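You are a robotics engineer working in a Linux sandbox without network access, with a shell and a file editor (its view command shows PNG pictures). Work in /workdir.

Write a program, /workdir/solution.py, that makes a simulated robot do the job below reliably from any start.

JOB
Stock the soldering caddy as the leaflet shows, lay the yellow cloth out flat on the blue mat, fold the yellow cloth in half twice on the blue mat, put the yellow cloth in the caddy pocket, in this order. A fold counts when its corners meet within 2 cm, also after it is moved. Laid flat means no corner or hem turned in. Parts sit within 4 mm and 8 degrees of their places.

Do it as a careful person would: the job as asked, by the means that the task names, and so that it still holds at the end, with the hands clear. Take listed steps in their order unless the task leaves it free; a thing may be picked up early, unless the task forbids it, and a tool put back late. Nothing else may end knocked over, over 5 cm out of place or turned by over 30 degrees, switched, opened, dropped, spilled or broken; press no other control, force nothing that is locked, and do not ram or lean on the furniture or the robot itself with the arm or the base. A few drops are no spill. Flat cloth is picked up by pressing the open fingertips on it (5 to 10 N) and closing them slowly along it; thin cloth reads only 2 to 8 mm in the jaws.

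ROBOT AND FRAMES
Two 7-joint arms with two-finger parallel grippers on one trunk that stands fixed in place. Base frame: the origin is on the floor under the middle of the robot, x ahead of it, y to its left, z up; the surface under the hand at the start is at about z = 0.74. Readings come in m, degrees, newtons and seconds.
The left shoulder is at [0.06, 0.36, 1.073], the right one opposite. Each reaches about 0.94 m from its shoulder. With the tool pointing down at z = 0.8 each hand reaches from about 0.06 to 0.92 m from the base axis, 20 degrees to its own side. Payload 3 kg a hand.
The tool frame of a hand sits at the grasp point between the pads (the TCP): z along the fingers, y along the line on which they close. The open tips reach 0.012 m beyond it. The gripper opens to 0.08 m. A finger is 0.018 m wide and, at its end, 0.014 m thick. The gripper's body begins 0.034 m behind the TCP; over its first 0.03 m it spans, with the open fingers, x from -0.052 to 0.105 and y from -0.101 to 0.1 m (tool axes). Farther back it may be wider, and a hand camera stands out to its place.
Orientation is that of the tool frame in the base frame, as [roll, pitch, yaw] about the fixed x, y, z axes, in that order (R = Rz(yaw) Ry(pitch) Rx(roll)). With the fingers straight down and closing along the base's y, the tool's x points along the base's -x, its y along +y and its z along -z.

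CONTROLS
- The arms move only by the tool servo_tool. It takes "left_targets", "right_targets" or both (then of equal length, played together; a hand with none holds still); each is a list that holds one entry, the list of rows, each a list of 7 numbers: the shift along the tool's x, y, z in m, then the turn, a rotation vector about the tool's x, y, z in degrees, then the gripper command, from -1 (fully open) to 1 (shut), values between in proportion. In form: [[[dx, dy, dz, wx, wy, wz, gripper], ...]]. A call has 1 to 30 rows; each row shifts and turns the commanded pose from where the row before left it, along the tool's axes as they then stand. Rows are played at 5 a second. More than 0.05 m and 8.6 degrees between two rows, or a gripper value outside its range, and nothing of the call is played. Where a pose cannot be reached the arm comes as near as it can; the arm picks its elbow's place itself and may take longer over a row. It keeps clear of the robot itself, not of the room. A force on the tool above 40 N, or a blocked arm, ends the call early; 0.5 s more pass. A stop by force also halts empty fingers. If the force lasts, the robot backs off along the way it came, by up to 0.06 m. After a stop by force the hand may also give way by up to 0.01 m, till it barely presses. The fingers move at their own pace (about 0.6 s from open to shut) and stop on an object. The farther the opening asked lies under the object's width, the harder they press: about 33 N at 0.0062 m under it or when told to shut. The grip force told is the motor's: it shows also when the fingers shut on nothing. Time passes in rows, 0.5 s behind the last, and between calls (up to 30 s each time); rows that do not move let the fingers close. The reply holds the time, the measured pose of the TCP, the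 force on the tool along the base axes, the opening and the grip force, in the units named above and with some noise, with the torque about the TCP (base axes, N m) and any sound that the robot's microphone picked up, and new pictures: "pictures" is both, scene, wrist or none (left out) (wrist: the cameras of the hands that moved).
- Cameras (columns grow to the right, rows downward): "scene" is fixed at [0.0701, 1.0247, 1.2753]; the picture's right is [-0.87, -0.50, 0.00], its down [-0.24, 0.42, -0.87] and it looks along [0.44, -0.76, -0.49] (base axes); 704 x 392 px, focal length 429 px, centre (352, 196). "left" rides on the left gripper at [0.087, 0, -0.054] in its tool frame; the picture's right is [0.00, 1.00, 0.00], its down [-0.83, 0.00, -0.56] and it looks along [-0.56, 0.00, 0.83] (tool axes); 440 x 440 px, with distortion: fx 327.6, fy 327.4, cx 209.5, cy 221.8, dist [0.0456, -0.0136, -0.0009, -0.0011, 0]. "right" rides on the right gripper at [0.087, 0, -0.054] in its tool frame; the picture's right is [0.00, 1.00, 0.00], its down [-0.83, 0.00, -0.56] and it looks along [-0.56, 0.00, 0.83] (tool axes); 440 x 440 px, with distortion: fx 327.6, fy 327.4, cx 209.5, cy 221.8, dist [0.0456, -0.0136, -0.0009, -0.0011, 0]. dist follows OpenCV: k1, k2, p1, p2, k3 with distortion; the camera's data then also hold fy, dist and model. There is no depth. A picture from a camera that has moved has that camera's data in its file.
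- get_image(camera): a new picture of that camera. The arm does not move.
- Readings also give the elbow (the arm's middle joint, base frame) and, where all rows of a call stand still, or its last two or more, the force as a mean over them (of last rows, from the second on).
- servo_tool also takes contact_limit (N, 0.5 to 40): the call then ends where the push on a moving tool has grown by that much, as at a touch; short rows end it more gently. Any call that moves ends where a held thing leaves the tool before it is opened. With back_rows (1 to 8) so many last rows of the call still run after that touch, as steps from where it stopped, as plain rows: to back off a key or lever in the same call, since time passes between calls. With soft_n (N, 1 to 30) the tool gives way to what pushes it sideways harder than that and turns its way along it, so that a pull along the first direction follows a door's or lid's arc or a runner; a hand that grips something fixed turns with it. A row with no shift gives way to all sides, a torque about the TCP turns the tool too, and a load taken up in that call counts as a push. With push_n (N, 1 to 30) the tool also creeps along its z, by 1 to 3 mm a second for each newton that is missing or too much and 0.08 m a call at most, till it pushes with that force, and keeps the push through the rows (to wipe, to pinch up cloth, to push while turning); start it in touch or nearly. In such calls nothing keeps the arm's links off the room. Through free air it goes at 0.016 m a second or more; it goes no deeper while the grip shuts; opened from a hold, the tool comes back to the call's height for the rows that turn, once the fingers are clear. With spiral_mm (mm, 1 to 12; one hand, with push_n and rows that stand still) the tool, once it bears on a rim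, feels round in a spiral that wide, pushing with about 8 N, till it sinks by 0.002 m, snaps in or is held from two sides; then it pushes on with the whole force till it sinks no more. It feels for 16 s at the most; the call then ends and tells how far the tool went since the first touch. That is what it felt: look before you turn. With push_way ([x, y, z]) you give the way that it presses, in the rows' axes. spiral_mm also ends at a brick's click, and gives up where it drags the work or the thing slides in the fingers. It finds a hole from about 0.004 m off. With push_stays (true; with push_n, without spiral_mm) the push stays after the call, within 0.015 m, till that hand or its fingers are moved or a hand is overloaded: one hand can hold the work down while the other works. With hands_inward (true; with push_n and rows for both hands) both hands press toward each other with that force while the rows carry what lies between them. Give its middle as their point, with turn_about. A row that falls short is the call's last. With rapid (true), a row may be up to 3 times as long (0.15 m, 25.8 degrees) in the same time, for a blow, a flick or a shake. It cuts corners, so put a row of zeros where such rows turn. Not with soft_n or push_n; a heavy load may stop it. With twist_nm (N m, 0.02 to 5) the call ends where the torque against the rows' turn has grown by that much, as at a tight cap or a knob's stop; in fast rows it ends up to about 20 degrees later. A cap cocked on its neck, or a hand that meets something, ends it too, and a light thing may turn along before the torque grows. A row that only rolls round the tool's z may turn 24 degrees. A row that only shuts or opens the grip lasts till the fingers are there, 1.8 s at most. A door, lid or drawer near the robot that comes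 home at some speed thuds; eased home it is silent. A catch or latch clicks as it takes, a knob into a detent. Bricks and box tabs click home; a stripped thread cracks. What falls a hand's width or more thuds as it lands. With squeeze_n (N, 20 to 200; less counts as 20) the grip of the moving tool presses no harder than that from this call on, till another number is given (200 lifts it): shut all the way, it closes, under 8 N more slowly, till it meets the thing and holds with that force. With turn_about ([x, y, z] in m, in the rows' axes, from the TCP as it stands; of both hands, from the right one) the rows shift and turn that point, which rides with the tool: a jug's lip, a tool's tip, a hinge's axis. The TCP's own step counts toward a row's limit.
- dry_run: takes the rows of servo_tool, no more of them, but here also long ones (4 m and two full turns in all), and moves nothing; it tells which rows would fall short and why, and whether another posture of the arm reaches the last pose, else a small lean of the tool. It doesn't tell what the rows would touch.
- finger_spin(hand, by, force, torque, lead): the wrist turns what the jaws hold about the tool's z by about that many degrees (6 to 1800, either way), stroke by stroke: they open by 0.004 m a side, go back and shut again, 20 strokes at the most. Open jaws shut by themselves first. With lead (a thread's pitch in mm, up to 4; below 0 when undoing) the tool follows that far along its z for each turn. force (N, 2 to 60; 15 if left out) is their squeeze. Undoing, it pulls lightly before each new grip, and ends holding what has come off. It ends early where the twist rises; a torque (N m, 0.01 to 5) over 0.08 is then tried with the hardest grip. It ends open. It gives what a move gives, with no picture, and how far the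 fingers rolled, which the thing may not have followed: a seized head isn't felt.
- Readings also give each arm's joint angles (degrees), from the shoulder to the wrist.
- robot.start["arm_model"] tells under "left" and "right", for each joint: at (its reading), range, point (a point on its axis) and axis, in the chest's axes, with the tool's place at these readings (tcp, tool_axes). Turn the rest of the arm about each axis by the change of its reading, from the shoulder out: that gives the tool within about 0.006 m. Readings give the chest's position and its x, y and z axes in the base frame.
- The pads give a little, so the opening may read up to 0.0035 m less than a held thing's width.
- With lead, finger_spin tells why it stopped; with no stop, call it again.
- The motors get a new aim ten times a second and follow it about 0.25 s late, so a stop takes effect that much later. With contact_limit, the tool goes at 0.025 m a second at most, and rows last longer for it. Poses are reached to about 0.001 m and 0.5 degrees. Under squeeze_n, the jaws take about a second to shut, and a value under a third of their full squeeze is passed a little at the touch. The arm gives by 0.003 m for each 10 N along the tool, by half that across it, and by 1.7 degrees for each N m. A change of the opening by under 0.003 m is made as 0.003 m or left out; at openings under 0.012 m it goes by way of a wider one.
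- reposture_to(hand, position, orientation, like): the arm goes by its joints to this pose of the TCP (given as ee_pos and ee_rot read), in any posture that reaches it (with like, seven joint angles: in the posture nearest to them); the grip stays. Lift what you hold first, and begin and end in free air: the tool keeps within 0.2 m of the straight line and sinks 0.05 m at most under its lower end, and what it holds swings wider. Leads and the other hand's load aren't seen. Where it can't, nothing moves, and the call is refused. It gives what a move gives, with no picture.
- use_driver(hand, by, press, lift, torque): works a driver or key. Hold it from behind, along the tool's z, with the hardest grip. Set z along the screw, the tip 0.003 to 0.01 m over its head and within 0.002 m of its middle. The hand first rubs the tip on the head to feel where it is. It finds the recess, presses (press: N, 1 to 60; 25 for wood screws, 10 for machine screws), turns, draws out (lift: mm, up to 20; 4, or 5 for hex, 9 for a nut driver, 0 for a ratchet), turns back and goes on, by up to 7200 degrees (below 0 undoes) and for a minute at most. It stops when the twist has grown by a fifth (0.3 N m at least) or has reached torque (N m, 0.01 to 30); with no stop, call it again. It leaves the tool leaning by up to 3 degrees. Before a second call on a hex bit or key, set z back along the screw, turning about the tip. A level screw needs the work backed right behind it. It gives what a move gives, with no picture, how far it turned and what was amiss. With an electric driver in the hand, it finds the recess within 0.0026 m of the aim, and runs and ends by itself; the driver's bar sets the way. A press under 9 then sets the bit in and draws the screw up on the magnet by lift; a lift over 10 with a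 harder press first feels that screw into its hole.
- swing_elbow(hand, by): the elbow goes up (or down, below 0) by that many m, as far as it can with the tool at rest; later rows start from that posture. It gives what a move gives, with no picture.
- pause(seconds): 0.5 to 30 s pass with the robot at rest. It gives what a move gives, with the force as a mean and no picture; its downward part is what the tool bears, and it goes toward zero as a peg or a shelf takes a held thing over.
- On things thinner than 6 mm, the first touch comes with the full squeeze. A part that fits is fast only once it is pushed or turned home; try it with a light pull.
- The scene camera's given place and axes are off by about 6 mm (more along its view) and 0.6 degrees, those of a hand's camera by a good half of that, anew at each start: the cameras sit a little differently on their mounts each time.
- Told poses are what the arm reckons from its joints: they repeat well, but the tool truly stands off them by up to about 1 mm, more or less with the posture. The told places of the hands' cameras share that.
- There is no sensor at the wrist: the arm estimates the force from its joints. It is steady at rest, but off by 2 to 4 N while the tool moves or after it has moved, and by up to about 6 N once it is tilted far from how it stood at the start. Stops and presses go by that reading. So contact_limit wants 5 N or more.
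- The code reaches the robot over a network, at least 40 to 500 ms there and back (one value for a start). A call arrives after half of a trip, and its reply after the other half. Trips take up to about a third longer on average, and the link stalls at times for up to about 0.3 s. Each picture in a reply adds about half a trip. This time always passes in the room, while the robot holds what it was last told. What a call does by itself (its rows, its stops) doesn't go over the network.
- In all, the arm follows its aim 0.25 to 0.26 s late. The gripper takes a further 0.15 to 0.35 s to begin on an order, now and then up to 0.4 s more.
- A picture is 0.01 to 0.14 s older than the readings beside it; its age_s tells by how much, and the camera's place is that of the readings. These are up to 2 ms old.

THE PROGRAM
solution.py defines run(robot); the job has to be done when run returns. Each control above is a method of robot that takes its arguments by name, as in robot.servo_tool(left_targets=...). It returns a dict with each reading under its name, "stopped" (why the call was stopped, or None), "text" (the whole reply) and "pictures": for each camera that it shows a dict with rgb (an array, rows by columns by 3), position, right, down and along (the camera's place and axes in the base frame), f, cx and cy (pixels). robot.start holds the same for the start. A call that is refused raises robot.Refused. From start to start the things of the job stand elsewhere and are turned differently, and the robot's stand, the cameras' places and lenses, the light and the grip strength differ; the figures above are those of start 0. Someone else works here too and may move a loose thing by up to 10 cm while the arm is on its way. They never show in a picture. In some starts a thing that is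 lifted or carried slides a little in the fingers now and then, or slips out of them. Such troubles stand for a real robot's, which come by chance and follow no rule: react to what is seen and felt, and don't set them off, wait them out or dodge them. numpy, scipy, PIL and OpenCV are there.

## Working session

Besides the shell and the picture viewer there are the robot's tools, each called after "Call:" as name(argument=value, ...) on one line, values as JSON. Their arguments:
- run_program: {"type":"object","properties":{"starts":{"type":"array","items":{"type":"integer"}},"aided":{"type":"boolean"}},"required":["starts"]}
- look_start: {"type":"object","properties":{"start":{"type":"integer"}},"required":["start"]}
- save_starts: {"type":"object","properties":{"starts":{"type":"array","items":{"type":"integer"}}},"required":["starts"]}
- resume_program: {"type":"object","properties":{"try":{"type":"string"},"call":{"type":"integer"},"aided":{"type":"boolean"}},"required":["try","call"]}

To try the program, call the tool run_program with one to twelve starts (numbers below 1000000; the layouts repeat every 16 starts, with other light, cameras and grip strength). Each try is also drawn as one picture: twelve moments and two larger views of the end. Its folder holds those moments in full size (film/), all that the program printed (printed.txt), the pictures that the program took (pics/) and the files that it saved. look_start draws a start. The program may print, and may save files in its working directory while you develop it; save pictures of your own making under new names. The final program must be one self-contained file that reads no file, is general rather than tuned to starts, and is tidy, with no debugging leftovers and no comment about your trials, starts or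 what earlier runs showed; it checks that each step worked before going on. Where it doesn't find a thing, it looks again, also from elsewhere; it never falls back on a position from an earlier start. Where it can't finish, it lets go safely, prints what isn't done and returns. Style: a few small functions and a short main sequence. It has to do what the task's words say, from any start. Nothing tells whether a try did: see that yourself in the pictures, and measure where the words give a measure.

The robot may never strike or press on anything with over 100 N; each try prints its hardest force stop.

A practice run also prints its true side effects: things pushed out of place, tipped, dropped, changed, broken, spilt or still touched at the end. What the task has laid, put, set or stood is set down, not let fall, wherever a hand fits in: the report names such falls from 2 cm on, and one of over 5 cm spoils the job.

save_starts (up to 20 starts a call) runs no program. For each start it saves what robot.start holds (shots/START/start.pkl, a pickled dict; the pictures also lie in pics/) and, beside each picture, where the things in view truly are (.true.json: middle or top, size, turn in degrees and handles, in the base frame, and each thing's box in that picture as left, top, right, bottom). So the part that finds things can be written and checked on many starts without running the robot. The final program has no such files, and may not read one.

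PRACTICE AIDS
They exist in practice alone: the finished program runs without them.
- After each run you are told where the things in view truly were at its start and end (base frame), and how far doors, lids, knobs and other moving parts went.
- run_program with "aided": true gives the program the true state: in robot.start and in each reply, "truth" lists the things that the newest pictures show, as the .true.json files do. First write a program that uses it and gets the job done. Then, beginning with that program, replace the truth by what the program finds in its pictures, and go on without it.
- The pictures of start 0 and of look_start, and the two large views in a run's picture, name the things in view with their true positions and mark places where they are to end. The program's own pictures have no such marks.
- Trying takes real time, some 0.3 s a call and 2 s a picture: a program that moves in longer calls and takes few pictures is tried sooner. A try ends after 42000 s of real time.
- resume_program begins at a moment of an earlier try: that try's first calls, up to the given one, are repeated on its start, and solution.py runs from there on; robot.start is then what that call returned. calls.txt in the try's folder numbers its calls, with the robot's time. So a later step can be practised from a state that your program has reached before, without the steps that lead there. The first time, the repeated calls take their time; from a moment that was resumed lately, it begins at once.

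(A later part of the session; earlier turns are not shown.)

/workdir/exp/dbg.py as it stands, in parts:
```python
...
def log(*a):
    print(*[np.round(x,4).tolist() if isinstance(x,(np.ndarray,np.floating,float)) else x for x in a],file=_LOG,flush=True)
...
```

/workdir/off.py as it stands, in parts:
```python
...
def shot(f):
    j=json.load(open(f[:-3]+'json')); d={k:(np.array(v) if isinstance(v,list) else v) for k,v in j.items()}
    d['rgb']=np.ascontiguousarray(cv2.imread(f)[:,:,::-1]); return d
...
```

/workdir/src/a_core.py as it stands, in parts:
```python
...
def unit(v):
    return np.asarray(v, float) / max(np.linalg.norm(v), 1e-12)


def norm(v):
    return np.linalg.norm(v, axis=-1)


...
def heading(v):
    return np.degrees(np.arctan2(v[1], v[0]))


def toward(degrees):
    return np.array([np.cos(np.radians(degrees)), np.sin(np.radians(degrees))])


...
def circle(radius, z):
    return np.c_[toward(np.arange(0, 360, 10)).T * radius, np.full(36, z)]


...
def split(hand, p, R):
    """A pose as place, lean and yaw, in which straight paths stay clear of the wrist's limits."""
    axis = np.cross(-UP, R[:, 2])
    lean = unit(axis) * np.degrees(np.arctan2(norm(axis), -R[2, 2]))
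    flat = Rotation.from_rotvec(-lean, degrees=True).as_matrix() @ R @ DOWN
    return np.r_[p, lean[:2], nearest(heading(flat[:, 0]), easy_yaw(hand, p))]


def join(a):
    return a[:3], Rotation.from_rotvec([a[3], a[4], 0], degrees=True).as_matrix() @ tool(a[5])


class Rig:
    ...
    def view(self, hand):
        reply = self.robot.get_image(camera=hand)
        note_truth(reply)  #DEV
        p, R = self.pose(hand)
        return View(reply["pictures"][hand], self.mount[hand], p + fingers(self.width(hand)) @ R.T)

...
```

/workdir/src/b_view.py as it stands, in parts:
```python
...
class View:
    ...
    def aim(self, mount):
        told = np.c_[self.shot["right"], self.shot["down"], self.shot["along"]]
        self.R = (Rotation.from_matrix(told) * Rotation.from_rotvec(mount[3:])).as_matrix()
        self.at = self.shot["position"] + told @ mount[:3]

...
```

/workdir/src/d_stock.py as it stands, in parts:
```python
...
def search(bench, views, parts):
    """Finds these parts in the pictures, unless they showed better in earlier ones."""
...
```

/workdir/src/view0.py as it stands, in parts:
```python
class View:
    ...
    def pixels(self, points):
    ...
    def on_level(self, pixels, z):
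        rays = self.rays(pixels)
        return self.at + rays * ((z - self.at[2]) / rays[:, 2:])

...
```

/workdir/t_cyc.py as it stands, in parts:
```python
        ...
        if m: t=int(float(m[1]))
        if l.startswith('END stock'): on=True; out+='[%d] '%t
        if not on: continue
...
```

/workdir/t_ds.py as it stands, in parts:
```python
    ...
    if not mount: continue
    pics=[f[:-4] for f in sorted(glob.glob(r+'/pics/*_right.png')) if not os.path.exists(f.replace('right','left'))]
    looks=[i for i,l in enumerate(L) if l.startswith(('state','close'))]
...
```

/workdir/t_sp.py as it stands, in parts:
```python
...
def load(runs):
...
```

```bash
cd /workdir && python3 t_track2.py 052 801 802 803 805 806 807 809 810 811 813 814 | grep -v "hanging\|comb\|draped\|stack\|carried\|down" | awk '/^[0-9]/{printf "\n%s",$0; next} {gsub(/ +/," "); printf " |%s",$0}' | cut -c1-230; cat t_gt.py | head -30
```

```text
801 [3 1 1 7] | TWICE u[1,1,-1,-15] v[0,4,-4,-3] z[10,10,1,3]  | TWICE u[1,2,-2,-17] v[0,4,-4,-3] z[7,7,1,1]  | TWICE u[2,1,-1,-16] v[0,3,-3,-3] z[7,7,1,1]  | POCKET u[0,0,0,-10] v[-3,-1,1,0] z[25,24,15,15] 
801 [ 1  4 18  6] | TWICE u[-24,1,-1,-28] v[1,1,-1,11] z[11,10,7,3] 
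801 [11 14 17  4] | TWICE u[-17,1,-1,-13] v[-14,6,-6,-8] z[19,9,5,1]  | TWICE u[-15,1,-1,-15] v[-13,6,-6,-8] z[19,8,5,1]  | POCKET u[-17,1,-1,-14] v[-10,3,-3,3] z[35,25,21,15] 
802 [2 1 7 7] | TWICE u[1,5,-5,-18] v[23,15,-15,-14] z[3,1,1,1] 
802 [ 1 11 10  1] | TWICE u[-7,6,-6,-4] v[-5,8,-8,-1] z[10,1,7,1]  | POCKET u[-8,5,-5,-8] v[-8,6,-6,4] z[27,22,23,15] 
802 [ 4 13  4  1] | TWICE u[3,2,-2,-6] v[-3,5,-5,7] z[26,4,7,5] 
803 [4 1 1 8] | TWICE u[6,4,-4,-11] v[13,13,-13,-6] z[8,7,2,1] 
803 [2 1 7 1] | TWICE u[-13,0,0,-9] v[-8,3,-3,-1] z[9,15,6,4]  | POCKET u[-14,0,0,-8] v[-6,0,0,2] z[24,31,22,19] 
805 [ 8  1  1 13] | TWICE u[0,2,-2,-17] v[-5,2,-2,-5] z[14,4,1,1]  | TWICE u[0,1,-1,-20] v[-4,2,-2,-3] z[15,4,1,1]  | POCKET u[-6,2,-2,-14] v[-1,0,0,1] z[31,18,15,15] 
805 [ 4  4 14  5] | TWICE u[8,8,-8,-3] v[-7,10,-10,1] z[15,10,8,1]  | POCKET u[2,6,-6,-2] v[-6,6,-6,2] z[29,27,25,15] 
805 [ 1 13  4  1] | TWICE u[-8,7,-7,-24] v[-4,-7,7,-21] z[14,1,3,6] 
805 [ 9  1  1 12] | TWICE u[3,3,-3,-9] v[-12,-2,2,-15] z[7,7,1,2]  | POCKET u[-2,2,-2,-12] v[-8,-2,2,-6] z[23,20,15,17] 
806 [4 1 1 5] | TWICE u[0,2,-2,-11] v[-7,-4,4,-10] z[15,13,1,2]  | POCKET u[-5,-1,1,-11] v[-5,-4,4,-7] z[33,29,15,18] 
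806 [ 5  1  1 11] | TWICE u[6,0,0,-10] v[-2,-5,5,1] z[18,14,1,1] 
807 [1 2 7 1] | TWICE u[-6,-1,1,-10] v[2,1,-1,-3] z[7,6,3,1]  | POCKET u[-6,-2,2,-6] v[4,0,0,0] z[21,21,18,15] 
807 [ 1  4 12  5] | TWICE u[3,2,-2,-20] v[-2,3,-3,-2] z[21,15,12,1] 
809 [ 4  1 13  2] | TWICE u[-3,10,-10,-3] v[-11,7,-7,3] z[23,20,11,1] 
810 [ 6 15 10  7] | TWICE u[-3,3,-3,-13] v[-9,2,-2,-14] z[17,5,1,1]  | POCKET u[-4,2,-2,-8] v[-4,-4,4,0] z[29,21,17,15] 
810 [ 4  1 13 11] | TWICE u[-1,3,-3,-9] v[-3,-1,1,-5] z[14,15,8,1]  | POCKET u[-5,1,-1,-9] v[0,-2,2,0] z[28,29,23,15] 
810 [ 6 11  7  6] | TWICE u[0,4,-4,-14] v[-4,-5,5,-7] z[14,1,4,3]  | POCKET u[-4,2,-2,-14] v[-3,-5,5,-7] z[28,17,18,18] 
811 [ 4 12  4  5] | TWICE u[-9,4,-4,-31] v[-1,-5,5,-9] z[26,7,3,7] 
813 [ 1 12  4 11] | TWICE u[1,1,-1,-10] v[-5,-1,1,-7] z[11,2,2,1]  | POCKET u[-1,1,-1,-10] v[-1,-3,3,3] z[25,16,16,15] 
813 [1 1 5 6] | TWICE u[-3,-1,1,-9] v[-12,0,0,-12] z[7,15,2,1]  | POCKET u[-6,0,0,-6] v[-6,-2,2,-12] z[22,27,17,15] 
814 [4 1 1 3] | TWICE u[0,3,-3,-12] v[2,0,0,-3] z[9,6,3,1]  | POCKET u[2,2,-2,-10] v[-10,-4,4,2] z[24,24,19,16] 
814 [10  6  5  6] | TWICE u[-9,1,-1,-11] v[-11,3,-3,-4] z[23,8,5,1]  | POCKET u[-14,0,0,-16] v[-10,2,-2,2] z[35,20,17,15] 
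814 [11  8  1  9] | TWICE u[0,0,0,-12] v[-5,-3,3,-15] z[17,4,1,1]  | POCKET u[-4,0,0,-16] v[-2,-2,2,-8] z[30,17,15,15] 
# t_gt.py RUN size ncols maxflaw starts: the state at each flatness gate
from t_cl import *
import pickle
def gates(R,s):
    run='runs/%s_start%s'%(R,s); T=open(run+'/log.txt').read(); mount=np.array(eval(re.search(r'SETUP \d+ (.*)',T)[1])[2]); P=[]
    for f in pics(run)[1:]:
        j=json.load(open(f[:-3]+'json')); P.append((f,np.array(j['position'])))
    for m in re.finditer(r'HEIGHTS (\d+) (\[.*?\]) true (\[.*?\]).*\n  flat.*\n(?:  flat.*\n)?  gate (.*)\n(?:.*\n)(.*)',T):
        k=pickle.load(open(run+'/keep%03d.pkl'%int(m[1]),'rb')); best=None
        for f,p in P:
            if np.linalg.norm(p-k['eye'])<.012:
                v=view(f); v.aim(mount); d=np.linalg.norm(v.at-k['eye'])
                if best is None or d<best[0]: best=(d,f,v)
        yield best[1],best[2],k,eval(m[2]),eval(m[3]),[1000*float(x) for x in m[4].split()],m[5].startswith('AIM')
if __name__=='__main__':
  Z,N=int(sys.argv[2]),int(sys.argv[3]); ims=[]
  for s in sys.argv[5:]:
    for f,v,k,h,z,g,acc in gates(sys.argv[1],s):
        if g[0]<float(sys.argv[4]) and not acc:
            c=k['true']; im=rect(v,c,Z,.2)
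            for i,t in enumerate(('%s %s'%(s,os.path.basename(f)[:3]),'G'+','.join('%.0f'%x for x in g),' '.join('%.0f'%x for x in 1000*S.norm(c-np.roll(c,1,0))))):
                cv2.putText(im,t,(Z//4,Z//2-14+14*i),0,.4,(0,0,0),1)
            ims.append(im)
  print(len(ims)); grid(ims[:30],N)
```

```bash
cd /workdir && grep -v "SHORT\|unwind\|STOP.*changed" runs/052_start811/log.txt | awk '/^state/{n++} n>=23 && n<=27' | cut -c1-200
```

```text
state [[0.559, -0.362, 0.744], [0.417, -0.142, 0.747], [0.642, -0.11, 0.749], [0.64, -0.377, 0.755]] open 0.69 top 0.761 
  flat? 0.69 [0.2172, 0.2893] [0.017, 0.004, 0.014, 0.004] 0.0241
  plan 2.4561 left [[0.6394, -0.1148], [0.6525, -0.3677]] 0.1386
  STOP 1613.7 stopped in row 16 (left hand): the held thing left the tool; the commanded pose is now the
pinched Pinch 1 stretch [0.25 0.09] t 1615.1 real 2495 | l [0.6054, -0.1139, 0.7539] F [0.4, -0.3, 0.6] w 0.0025 | r [0.6216, -0.3744, 0.7544] F [0.7, 1.0, 0.3] w 0.002
tightened 0.261 to 0.281 t 1621.3 real 2509 | l [0.6544, -0.0877, 1.0425] F [-0.7, -3.4, -0.4] w 0.0025 | r [0.6933, -0.3656, 1.0424] F [0.3, 1.2, 0.7] w 0.002
  laid flipped True rest 0 left
state [[0.739, -0.368, 0.741], [0.696, -0.094, 0.741], [0.419, -0.119, 0.756], [0.456, -0.4, 0.751]] open 0.97 top 0.756 
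  flat? 0.966 [0.2903, 0.2922] [0.009, 0.012, 0.007, 0.008] 0.0099
close [[0.739, -0.368, 0.741], [0.696, -0.094, 0.741], [0.419, -0.119, 0.756], [0.456, -0.4, 0.751]] open 0.97 top 0.756 
  flat? 0.973 [0.291, 0.2929] [0.007, 0.012, 0.006, 0.007] 0.0097
  flat? 0.973 [0.291, 0.2929] [0.007, 0.012, 0.006, 0.007] 0.0097
HEIGHTS 0 [12, 6, 0, 7] true [16, 1, 1, 11] t 1661.0
lip grip 1 t 1675.1 real 2559 | l [0.4258, -0.1319, 0.7585] F [-0.4, -0.2, 0.6] w 0.0018
close [[0.739, -0.368, 0.741], [0.694, -0.095, 0.741], [0.407, -0.121, 0.743], [0.455, -0.4, 0.751]] open 0.97 top 0.751 
  flat? 0.978 [0.293, 0.2932] [0.001, 0.012, 0.006, 0.007] 0.0104
  flat? 0.978 [0.293, 0.2932] [0.001, 0.012, 0.006, 0.007] 0.0104
HEIGHTS 0 [0, 5, 0, 7] true [3, 1, 1, 11] t 1705.3
  flat? 0.978 [0.293, 0.2932] [0.001, 0.012, 0.006, 0.007] 0.0104
  gate 0.0119 [0.0135, 0.0105, 0.0107, 0.0097] [0.0005, 0.0045, 0.0, 0.007] 0.0 0.0473
  flat? 0.978 [0.293, 0.2932] [0.001, 0.012, 0.006, 0.007] 0.0104
  plan 4.3951 left [[0.6899, -0.0892], [0.7378, -0.3605]] 0.1354
pinched Pinch 1 stretch [0.29 0.18] t 1720.2 real 2603 | l [0.6588, -0.1118, 0.7532] F [0.4, 0.7, 5.9] w 0.0045 | r [0.7024, -0.3624, 0.7538] F [3.5, 1.4, 5.7] w 0.0029
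tightened 0.254 to 0.268 t 1726.8 real 2619 | l [0.6542, -0.0913, 1.0422] F [-1.0, -1.3, 1.0] w 0.0038 | r [0.6923, -0.3625, 1.0416] F [0.7, 1.9, -0.3] w 0.0028
  laid flipped True rest 0 left
state [[0.473, -0.396, 0.755], [0.411, -0.13, 0.744], [0.686, -0.044, 0.743], [0.748, -0.332, 0.741]] open 0.98 top 0.755 
  flat? 0.978 [0.2922, 0.2938] [0.016, 0.002, 0.008, 0.005] 0.0138
close [[0.473, -0.396, 0.755], [0.411, -0.13, 0.744], [0.686, -0.044, 0.743], [0.748, -0.332, 0.741]] open 0.98 top 0.755 
  flat? 0.984 [0.2936, 0.2935] [0.016, 0.001, 0.006, 0.003] 0.0136
  wipe left [0.4021, -0.1176] 0.0725 0.014
close [[0.473, -0.396, 0.756], [0.412, -0.128, 0.741], [0.685, -0.044, 0.743], [0.748, -0.332, 0.741]] open 0.99 top 0.756 
  flat? 0.99 [0.2945, 0.2944] [0.02, 0.001, 0.007, 0.003] 0.0131
HEIGHTS 0 [7, 2, 0, 7] true [1, 3, 1, 16] t 1784.8
  flat? 0.99 [0.2945, 0.2944] [0.02, 0.001, 0.007, 0.003] 0.0131
  gate 0.0195 [0.0116, 0.0026, 0.0104, 0.0178] [0.0065, 0.0025, 0.0005, 0.0065] 0.001 0.04399999976158142
  flat? 0.99 [0.2945, 0.2944] [0.02, 0.001, 0.007, 0.003] 0.0131
  plan 4.5233 left [[0.6869, -0.0516], [0.7484, -0.3222]] 0.1539
pinched Pinch 1 stretch [0.26 0.19] t 1798.7 real 2684 | l [0.6525, -0.0616, 0.7536] F [1.5, 1.5, 4.6] w 0.0025 | r [0.7115, -0.3291, 0.7537] F [-4.1, 1.6, 8.9] w 0.0041
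tightened 0.274 to 0.280 t 1803.9 real 2695 | l [0.654, -0.0883, 1.0419] F [-0.7, -2.5, -0.4] w 0.0024 | r [0.6934, -0.3657, 1.0417] F [-0.9, 2.0, -0.3] w 0.0039
  laid flipped True rest 0 left
state [[0.741, -0.386, 0.741], [0.711, -0.102, 0.744], [0.425, -0.115, 0.745], [0.459, -0.399, 0.745]] open 0.98 top 0.753 
  flat? 0.979 [0.2918, 0.2936] [0.001, 0.014, 0.005, 0.01] 0.013
close [[0.741, -0.386, 0.741], [0.711, -0.102, 0.744], [0.425, -0.115, 0.745], [0.459, -0.399, 0.745]] open 0.98 top 0.753 
  flat? 0.99 [0.2944, 0.2945] [0.002, 0.014, 0.004, 0.01] 0.0126
  wipe right [0.4483, -0.4068] 0.06 0.0148
close [[0.732, -0.393, 0.741], [0.704, -0.111, 0.744], [0.419, -0.122, 0.745], [0.451, -0.409, 0.743]] open 0.99 top 0.751 
  flat? 0.994 [0.2946, 0.2949] [0.003, 0.014, 0.004, 0.017] 0.0097
HEIGHTS 0 [3, 8, 0, 6] true [5, 4, 1, 3] t 1859.5
  flat? 0.994 [0.2946, 0.2949] [0.003, 0.014, 0.004, 0.017] 0.0097
  gate 0.0167 [0.0117, 0.0101, 0.0139, 0.0096] [0.003, 0.008, 0.0, 0.006] 0.002 -0.007000000216066837
  flat? 0.994 [0.2946, 0.2949] [0.003, 0.014, 0.004, 0.017] 0.0097
  plan 4.3802 left [[0.7044, -0.111], [0.7314, -0.3837]] 0.14
pinched Pinch 1 stretch [0.31 0.17] t 1873.0 real 2767 | l [0.6713, -0.1264, 0.7532] F [1.0, 0.6, 6.3] w 0.0028 | r [0.6974, -0.3851, 0.7538] F [4.2, 1.6, 4.9] w 0.0027
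tightened 0.260 to 0.269 t 1879.5 real 2784 | l [0.6532, -0.0904, 1.0427] F [-0.4, -3.6, -0.6] w 0.0028 | r [0.6934, -0.3624, 1.0418] F [-0.1, 4.4, -0.1] w 0.0025
  laid flipped True rest 0 left
state [[0.461, -0.398, 0.751], [0.416, -0.131, 0.752], [0.686, -0.046, 0.746], [0.735, -0.334, 0.744]] open 0.98 top 0.753 
  flat? 0.969 [0.2901, 0.2948] [0.018, 0.002, 0.012, 0.002] 0.0172
close [[0.461, -0.398, 0.751], [0.416, -0.131, 0.752], [0.686, -0.046, 0.746], [0.735, -0.334, 0.744]] open 0.98 top 0.753 
  flat? 0.979 [0.2926, 0.2955] [0.017, 0.002, 0.012, 0.002] 0.0174
  wipe left [0.405, -0.1122] 0.0746 0.0141
close [[0.461, -0.398, 0.75], [0.411, -0.126, 0.745], [0.685, -0.046, 0.745], [0.735, -0.334, 0.744]] open 0.98 top 0.753 
  flat? 0.989 [0.2942, 0.2942] [0.019, 0.001, 0.012, 0.002] 0.0146
HEIGHTS 0 [8, 4, 6, 7] true [5, 5, 4, 10] t 1947.7
  flat? 0.989 [0.2942, 0.2942] [0.019, 0.001, 0.012, 0.002] 0.0146
  gate 0.0195 [0.0101, 0.0073, 0.0059, 0.0166] [0.0075, 0.004, 0.0055, 0.007] 0.003 0.041999999433755875
  flat? 0.989 [0.2942, 0.2942] [0.019, 0.001, 0.012, 0.002] 0.0146
  plan 4.8373 left [[0.6884, -0.0541], [0.7441, -0.3158]] 0.144
pinched Pinch 1 stretch [0.26 0.18] t 1961.5 real 2858 | l [0.6517, -0.062, 0.7534] F [-2.1, 1.7, 8.6] w 0.0032 | r [0.7091, -0.3186, 0.7538] F [-1.0, -0.9, 7.6] w 0.0039
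tightened 0.263 to 0.272 t 1967.8 real 2874 | l [0.6542, -0.0886, 1.0425] F [-0.7, -3.6, 1.1] w 0.0031 | r [0.6932, -0.3637, 1.0425] F [0.6, 3.2, 0.0] w 0.0036
  laid flipped True rest 0 left
```

```bash
cd /workdir && sed -n 1,25p t_cl.py; cat > t_ears.py <<'E'
# t_ears.py RUN start:skip:n ... : zoomed corners of near-flat close views, with the true corner
from t_cl import *
def closes(R,s):
    run='runs/%s_start%s'%(R,s); T=open(run+'/log.txt').read(); mount=np.array(eval(re.search(r'SETUP \d+ (.*)',T)[1])[2])
    L=[l for l in T.split('\n') if l.startswith(('state','close','  wipe','lip grip 1','  plan','  sweep','HEIGHTS','OPENC','END stock'))]; L=L[[l[:3] for l in L].index('END')+1:]
    P=[f for f in sorted(glob.glob(run+'/pics/*_right.png'),key=lambda f:int(os.path.basename(f).split('_')[0])) if json.load(open(f[:-3]+'json'))['position'][2]>1.0]
    looks=[i for i,l in enumerate(L) if l.startswith(('state','close'))]; P=P[-len(looks):]
    for i,f in zip(looks,P):
        if L[i].startswith('close') and float(L[i].split('open ')[1].split()[0])>.9:
            v=view(f); v.aim(mount); yield f,v,np.array(eval(L[i][6:L[i].index(' open')])),L[i-1].split()[0]
def zoom(v,c,i,Z=100,W=.07):
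    a,b=S.unit(c[(i+1)%4,:2]-c[i,:2]),None; d=S.unit(c[:,:2].mean(0)-c[i,:2]); a=S.toward(S.heading(d)+45); b=S.toward(S.heading(d)-45)
    g=np.mgrid[0:Z,0:Z].transpose(1,2,0)*W/Z-.025; P=np.dstack([c[i,:2]+g[...,:1]*a+g[...,1:]*b,np.full((Z,Z),.743)])
    px=v.pixels(P.reshape(-1,3)).reshape(Z,Z,2).astype(np.float32); im=cv2.remap(v.shot['rgb'][:,:,::-1].copy(),px[...,0],px[...,1],cv2.INTER_CUBIC)
    q=v.on_level(v.pixels(c[i:i+1]),.743)[0,:2]-c[i,:2]; cv2.circle(im,(int((q@b+.025)*Z/W),int((q@a+.025)*Z/W)),1,(0,0,255),-1); return im
if __name__=='__main__':
  rows=[]
  for a in sys.argv[2:]:
    s,k,n,i=a.split(':'); ims=[]
    for f,v,c,op in list(closes(sys.argv[1],s))[int(k):int(k)+int(n)]:
        im=zoom(v,c,int(i),120); q=c[int(i)]-c.mean(0); cv2.putText(im,'%s %s%s z%d'%(op[:4],'NF'[int(q[0]>0)],'RL'[int(q[1]>0)],round(1000*(c[int(i),2]-.74))),(2,12),0,.4,(255,255,255),1); ims.append(im)
    rows.append(np.hstack(ims+[ims[0]*0]*(int(n)-len(ims))))
  cv2.imwrite('v/m.png',np.vstack(rows))
E
python3 t_ears.py 052 811:7:11:1 811:18:11:1 809:0:11:0 809:0:11:1 809:0:11:2 809:0:11:3
```

```text
# t_cl.py RUN size ncols start[:skip[:n]]... : rectified 'close' pictures of the nearly flat cloth, with true corners
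from off import *
import re
def closes(R,s):
    run='runs/%s_start%s'%(R,s); T=open(run+'/log.txt').read(); mount=np.array(eval(re.search(r'SETUP \d+ (.*)',T)[1])[2])
    L=T.split('\n'); st=[(i,l) for i,l in enumerate(L) if l.startswith('close')]
    fs=[f for f in pics(run)[1:] if abs((v:=view(f)).at[2]-1.11)<.004 and v.R[2,2]<-.8]
    if len(fs)!=len(st): print('mismatch',s,len(fs),len(st))
    for (i,l),f in zip(st,fs):
        v=view(f); v.aim(mount); nxt=[x.split()[0] for x in L[i+1:i+6] if x.split() and x.split()[0] in('wipe','HEIGHTS','gate','ONCE','TWICE','POCKET')]
        yield f,v,np.array(eval(l[6:l.index(' open')])),float(l.split('open ')[1].split()[0]),nxt[:1]
def rect(v,c,Z,h=.19,gain=2.5):
    m=c[:,:2].mean(0); gx,gy=np.meshgrid(np.linspace(h,-h,Z),np.linspace(h,-h,Z),indexing='ij'); P=np.stack([gx+m[0],gy+m[1],gx*0+.742],-1)
    q=v.pixels(P).astype(np.float32); im=cv2.remap(v.shot['rgb'][:,:,::-1],q[...,0],q[...,1],cv2.INTER_AREA).astype(float)
    y=im[...,2]>im[...,0]*1.5; im[y]*=(np.clip(1+(im[y][:,2]/np.median(im[y][:,2])-1)*gain,.2,1.6)*190/np.median(im[y][:,2]))[:,None]; im=np.uint8(np.clip(im,0,255))
    px=lambda w:(int((m[1]+h-w[1])/2/h*Z),int((m[0]+h-w[0])/2/h*Z))
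    for p in c:
        q=px(v.on_level(v.pixels(p),.742)[0]); cv2.circle(im,q,2,(0,0,255),-1); cv2.putText(im,'%.0f'%((p[2]-.74)*1000),(q[0]-6,q[1]+(-5 if q[1]<Z/2 else 13)),0,.35,(255,255,255),1)
    return im
if __name__=='__main__':
    Z,N=int(sys.argv[2]),int(sys.argv[3]); ims=[]
    for a in sys.argv[4:]:
        a=[int(x) for x in a.split(':')]+[0,99][a.count(':'):]
        for f,v,c,o,nxt in [x for x in closes(sys.argv[1],a[0]) if x[3]>.8][a[1]:a[1]+a[2]]:
            im=rect(v,c,Z); cv2.putText(im,'%d %s %s'%(a[0],os.path.basename(f)[:3],''.join(nxt)),(Z//4,Z//2-10),0,.4,(0,0,0),1)
```

View /workdir/v/m.png

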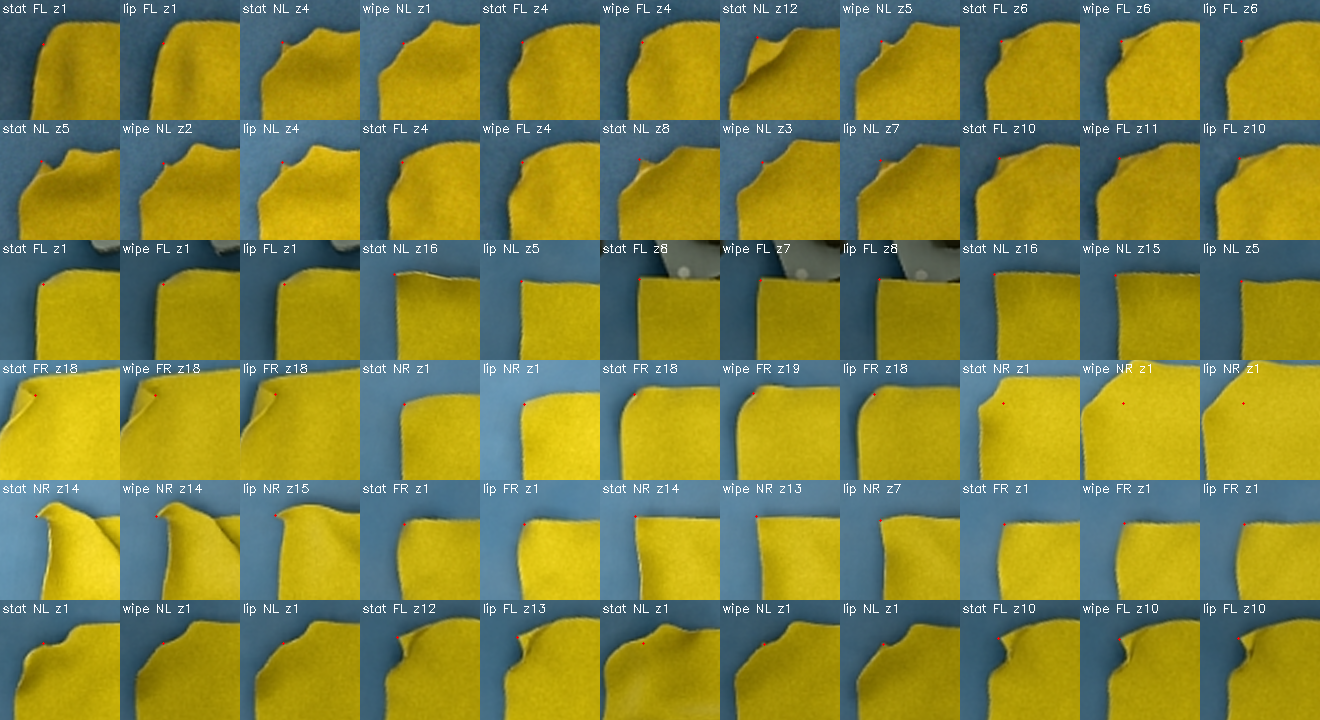

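```bash
cd /workdir
cat > t_why2.py <<'E'
import sys,re,glob,numpy as np,collections
G=[]
for run in sys.argv[1:]:
  for f in sorted(glob.glob(f'runs/{run}_start*/log.txt')):
    k=0; L=open(f).read().split('\n'); cur=None; prev=None; tot=0
    for i,l in enumerate(L):
        if l.startswith('state'):
            if float(l.split('open ')[1].split()[0])<.8: k=0; prev=None
            cur=dict(s=f[14:17],H=[],M=[],w=[],k=k,prev=prev,c0=np.array(eval(l[6:l.index(' open')])),pw=pw if prev else None,flip=flip if prev else None)
        elif l.startswith('pinched Pinch'): pw=[float(x) for x in re.findall(r' w ([0-9.]+)',l)]
        elif 'laid flipped' in l: flip='True' in l
        elif cur is None: continue
        elif l.startswith('close'): cur['c']=np.array(eval(l[6:l.index(' open')])); cur['M'].append(np.array(eval(re.findall(r'\[.*?\]',L[i+1])[1]))*1000) if 'flat?' in L[i+1] else 0
        elif l.startswith('  wipe'): cur['w'].append(l.split()[1])
        elif l.startswith('HEIGHTS'): cur['H'].append([np.array(eval(x)) for x in re.findall(r'\[.*?\]',l)])
        elif l.startswith('  gate'):
            a=re.findall(r'\[.*?\]',l); w=l.split(); p=L[i-1].split()
            cur.update(flaw=float(w[1])*1000,short=np.array(eval(a[0]))*1000,h=np.array(eval(a[1]))*1000,slack=float(w[-2])*1000,margin=float(w[-1])*1000,area=float(p[1]),dent=float(p[-1])*1000,ok=any(x.startswith('AIM') for x in L[i+1:i+2]),tot=tot)
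            G.append(cur); k+=1; tot+=1; prev=cur
def why(g):
    s=g['slack']; m=g['M'][-1]
    return ['m%d'%i for i in range(4) if m[i]>12+s]+['dent']*(.75*g['dent']>12+s)+['area']*((1-g['area'])*220>12+s)+['s%d'%i for i in range(4) if g['short'][i]>[12,23,12,23][i]+s]+['h%d'%i for i in range(4) if g['h'][i]>[7,15,15,11][i]+s]+['place']*(g['margin']<-4)
if __name__=='__main__':
  for k in range(5):
    S=[g for g in G if min(g['k'],4)==k]; C=collections.Counter(x for g in S for x in why(g))
    print(k,len(S),'ok %.2f'%np.mean([g['ok'] for g in S]),' '.join('%s %d'%(x,100*C[x]/len(S)) for x in sorted(C)))
  print(collections.Counter(' '.join(why(g)) for g in G if not g['ok']).most_common(22))
  for lo,hi in ((0,2),(2,5),(5,9),(9,30)): S=[g for g in G if lo<=g['tot']<hi]; print('total',lo,len(S),'%.2f'%np.mean([g['ok'] for g in S]))
  # far corner before the spread -> the same corner at the near side
  T=collections.defaultdict(list); U=collections.defaultdict(list)
  for g in G:
    p=g['prev']
    if p and g['flip'] and p['H'] and g['H']:
      for n,fr in ((0,1),(3,2)):
        m,(h,z)=p['M'][-1][fr],p['H'][-1]; T[('miss<6' if m<6 else 'miss<11' if m<11 else 'miss>11','z<=2' if z[fr]<=2 else 'z<9' if z[fr]<9 else 'z>=9')].append((g['M'][0][n],g['M'][-1][n],g['H'][0][1][n],g['pw'][n>0]*1000))
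        m=p['M'][-1][n]; U[('miss<6' if m<6 else 'miss<11' if m<11 else 'miss>11','z<=2' if z[n]<=2 else 'z<9' if z[n]<9 else 'z>=9')].append((g['M'][0][fr],g['M'][-1][fr],g['H'][0][1][fr],0))
  for name,D in (('far->near',T),('near->far',U)):
    print(name)
    for k in sorted(D): a=np.array(D[k]); print(' ',k,len(a),'first miss',np.percentile(a[:,0],[25,50,75]).round(),'last>11: %.2f'%np.mean(a[:,1]>11),'z',np.percentile(a[:,2],[25,50,75]).round(),'w',np.percentile(a[:,3],[25,50,75]).round(1))
E
python3 t_why2.py 051 052
```

```text
0 80 ok 0.00 area 32 dent 13 h0 32 h2 6 h3 12 m0 15 m1 8 m2 11 m3 13 place 20 s0 38 s1 13 s2 37 s3 21
1 62 ok 0.00 area 11 dent 6 h0 20 h1 1 h2 6 h3 3 m0 8 m1 11 m2 6 m3 8 place 4 s0 27 s1 6 s2 27 s3 6
2 35 ok 0.00 area 8 dent 11 h0 22 h2 2 h3 5 m0 11 m1 5 m2 11 m3 17 place 20 s0 25 s2 34
3 24 ok 0.00 area 12 dent 8 h0 8 h1 4 m0 20 m1 8 m2 8 m3 8 place 8 s0 45 s2 41
4 40 ok 0.00 area 2 dent 7 h0 15 m0 20 m1 7 m2 10 m3 17 place 7 s0 32 s2 37 s3 5
[('', 66), ('h0', 15), ('s0', 11), ('s2', 10), ('m0', 7), ('s0 h0', 6), ('place', 5), ('m0 dent s0', 5), ('m3', 4), ('m0 s0', 4), ('s2 place', 4), ('m3 place', 4), ('s0 s2 h0', 3), ('m1 s0 s2', 3), ('m1 m3 s0 s2', 3), ('m0 m2 s2', 3), ('m2', 2), ('m3 s0 s2 h0', 2), ('m3 s3 place', 2), ('m1', 2), ('m2 s2', 2), ('s2 h3 place', 2)]
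total 0 48 0.00
total 2 72 0.00
total 5 80 0.00
total 9 41 0.00
far->near
  ('miss<11', 'z<9') 11 first miss [ 3.  5. 10.] last>11: 0.27 z [ 2. 10. 12.] w [2.5 3.1 3.6]
  ('miss<11', 'z<=2') 26 first miss [2. 5. 7.] last>11: 0.08 z [10. 14. 16.] w [2.9 3.2 3.6]
  ('miss<11', 'z>=9') 19 first miss [ 4.  8. 10.] last>11: 0.21 z [1. 2. 4.] w [2.9 3.4 3.7]
  ('miss<6', 'z<9') 74 first miss [2. 4. 6.] last>11: 0.08 z [ 1.  5. 11.] w [2.6 2.9 3.4]
  ('miss<6', 'z<=2') 66 first miss [1. 2. 5.] last>11: 0.02 z [10. 13. 14.] w [2.7 3.  4. ]
  ('miss<6', 'z>=9') 53 first miss [1. 3. 4.] last>11: 0.02 z [1. 2. 6.] w [2.8 3.2 3.5]
  ('miss>11', 'z<9') 11 first miss [12. 14. 16.] last>11: 0.82 z [2. 4. 6.] w [3.5 3.6 4. ]
  ('miss>11', 'z<=2') 22 first miss [ 4. 11. 20.] last>11: 0.41 z [ 3.  9. 15.] w [2.8 3.  3.6]
  ('miss>11', 'z>=9') 34 first miss [ 8. 15. 18.] last>11: 0.65 z [1. 1. 2.] w [2.8 3.4 4.2]
near->far
  ('miss<11', 'z<9') 13 first miss [3. 4. 5.] last>11: 0.08 z [ 2.  9. 11.] w [0. 0. 0.]
  ('miss<11', 'z<=2') 28 first miss [3. 4. 8.] last>11: 0.07 z [ 6. 10. 13.] w [0. 0. 0.]
  ('miss<11', 'z>=9') 9 first miss [2. 5. 6.] last>11: 0.00 z [1. 1. 3.] w [0. 0. 0.]
  ('miss<6', 'z<9') 63 first miss [2. 3. 4.] last>11: 0.06 z [1. 3. 7.] w [0. 0. 0.]
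  ('miss<6', 'z<=2') 67 first miss [2. 3. 5.] last>11: 0.00 z [ 2.  8. 14.] w [0. 0. 0.]
  ('miss<6', 'z>=9') 64 first miss [2. 3. 5.] last>11: 0.05 z [1. 1. 3.] w [0. 0. 0.]
  ('miss>11', 'z<9') 16 first miss [12. 14. 15.] last>11: 0.94 z [1. 4. 5.] w [0. 0. 0.]
  ('miss>11', 'z<=2') 47 first miss [ 8. 13. 16.] last>11: 0.57 z [ 6. 12. 15.] w [0. 0. 0.]
  ('miss>11', 'z>=9') 9 first miss [ 8. 11. 14.] last>11: 0.33 z [1. 1. 3.] w [0. 0. 0.]
```

```bash
cd /workdir && cat > t_why3.py <<'E'
import sys,re,glob,numpy as np,collections
W=[];U=[];HH=[]
for run in sys.argv[1:]:
  for f in sorted(glob.glob(f'runs/{run}_start*/log.txt')):
    L=open(f).read().split('\n'); last=None; ops=[]; H=None
    for i,l in enumerate(L):
        if l.startswith('state'): last=None; ops=[]
        elif l.startswith('close') and 'flat?' in L[i+1]:
            c=np.array(eval(l[6:l.index(' open')])); m=np.array(eval(re.findall(r'\[.*?\]',L[i+1])[1]))*1000
            q=c[:,:2]-c[:,:2].mean(0); o=[int(np.argmax(q@d)) for d in ((-1,.8),(.8,1),(1,-.8),(-.8,-1))]; z=(c[o,2]-.74)*1000; c=c[o]
            for kind,p,w in ops:
                k=int(np.argmin(np.linalg.norm(last[2][:,:2]-p[:2],axis=1))); (W if kind=='w' else U).append((k,last[0][k],last[1][k],m[k],z[k],w))
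            last=(m,z,c); ops=[]
        elif l.startswith('  wipe') and last: ops.append(('w',np.array(eval(re.search(r'\[.*?\]',l)[0])),0))
        elif l.startswith('HEIGHTS') and last:
            h=eval(re.findall(r'\[.*?\]',l)[0]); HH+=[(k,h[k],last[1][k],last[0][k]) for k in range(4)]
        elif l.startswith('lip grip 1') and last: ops+=[('u',np.array(eval(x[0])),float(x[1])*1e4) for x in re.findall(r'\| \w (\[.*?\]).*? w ([0-9.]+)',l)]
def tab(name,A):
    A=np.array(A); print(name)
    for zl,zh in ((-30,2.5),(2.5,8.5),(8.5,13.5),(13.5,50)):
        for ml,mh in ((0,8.5),(8.5,12.5),(12.5,17.5),(17.5,50)):
            a=A[(A[:,2]>zl)&(A[:,2]<zh)&(A[:,1]>ml)&(A[:,1]<mh)]
            if len(a): print('  z %d-%d miss %d-%d n%d: miss'%(zl,zh,ml,mh,len(a)),np.percentile(a[:,3],[25,50,75]).round(),'z',np.percentile(a[:,4],[25,50,75]).round(),'w',np.percentile(a[:,5],[25,50,75]).round())
tab('wipe',W); tab('uncurl',U)
A=np.array(HH)
for far in (0,1):
  for ml,mh in ((0,8.5),(8.5,50)):
    print('far',far,'miss',ml,' '.join('h%d-%d: %d/%d'%(a,b,(s:=A[(np.isin(A[:,0],(1,2))==far)&(A[:,3]>ml)&(A[:,3]<mh)&(A[:,1]>=a)&(A[:,1]<b)])[:,2].__gt__(5).sum(),len(s)) for a,b in ((0,5),(5,8),(8,11),(11,14),(14,40))))
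E
python3 t_why3.py 050 051 052
```

```text
wipe
  z -30-2 miss 8-12 n16: miss [ 9. 11. 12.] z [1. 1. 1.] w [0. 0. 0.]
  z -30-2 miss 12-17 n23: miss [14. 16. 19.] z [1. 1. 1.] w [0. 0. 0.]
  z -30-2 miss 17-50 n21: miss [18. 19. 20.] z [1. 1. 1.] w [0. 0. 0.]
  z 2-8 miss 8-12 n14: miss [ 9. 11. 13.] z [1. 3. 4.] w [0. 0. 0.]
  z 2-8 miss 12-17 n13: miss [17. 19. 20.] z [1. 1. 3.] w [0. 0. 0.]
  z 2-8 miss 17-50 n7: miss [19. 22. 23.] z [4. 6. 7.] w [0. 0. 0.]
  z 8-13 miss 8-12 n7: miss [ 8. 18. 20.] z [4. 6. 7.] w [0. 0. 0.]
  z 8-13 miss 12-17 n8: miss [14. 18. 19.] z [4. 6. 8.] w [0. 0. 0.]
  z 8-13 miss 17-50 n6: miss [12. 20. 22.] z [6. 9. 9.] w [0. 0. 0.]
  z 13-50 miss 8-12 n11: miss [4. 6. 8.] z [14. 16. 19.] w [0. 0. 0.]
  z 13-50 miss 12-17 n7: miss [ 4.  7. 10.] z [13. 16. 17.] w [0. 0. 0.]
  z 13-50 miss 17-50 n11: miss [ 7. 10. 13.] z [ 4.  9. 20.] w [0. 0. 0.]
uncurl
  z -30-2 miss 0-8 n66: miss [1. 3. 5.] z [1. 1. 2.] w [22. 23. 27.]
  z -30-2 miss 8-12 n25: miss [ 8. 11. 13.] z [1. 1. 1.] w [18. 19. 24.]
  z -30-2 miss 12-17 n14: miss [12. 13. 15.] z [1. 1. 1.] w [19. 21. 22.]
  z 2-8 miss 0-8 n26: miss [1. 3. 7.] z [2. 4. 6.] w [17. 22. 24.]
  z 2-8 miss 8-12 n4: miss [10. 10. 12.] z [ 4.  7. 10.] w [17. 21. 24.]
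  z 2-8 miss 12-17 n5: miss [ 6. 10. 11.] z [1. 1. 1.] w [19. 20. 23.]
  z 8-13 miss 0-8 n95: miss [1. 2. 4.] z [ 5.  7. 10.] w [17. 18. 19.]
  z 8-13 miss 8-12 n5: miss [7. 9. 9.] z [ 8.  9. 10.] w [0. 0. 0.]
  z 8-13 miss 12-17 n2: miss [12. 12. 12.] z [ 5.  8. 11.] w [ 7. 14. 22.]
  z 13-50 miss 0-8 n136: miss [1. 2. 3.] z [ 7. 10. 14.] w [17. 18. 19.]
  z 13-50 miss 8-12 n14: miss [2. 4. 5.] z [ 9. 12. 17.] w [17. 18. 19.]
  z 13-50 miss 12-17 n6: miss [4. 5. 6.] z [ 9. 15. 20.] w [17. 19. 20.]
far 0 miss 0 h0-5: 63/255 h5-8: 141/182 h8-11: 176/213 h11-14: 76/116 h14-40: 68/96
far 0 miss 8.5 h0-5: 6/53 h5-8: 20/69 h8-11: 29/91 h11-14: 5/23 h14-40: 8/20
far 1 miss 0 h0-5: 53/426 h5-8: 121/140 h8-11: 140/150 h11-14: 79/92 h14-40: 53/59
far 1 miss 8.5 h0-5: 8/26 h5-8: 34/72 h8-11: 59/95 h11-14: 31/51 h14-40: 29/42
```

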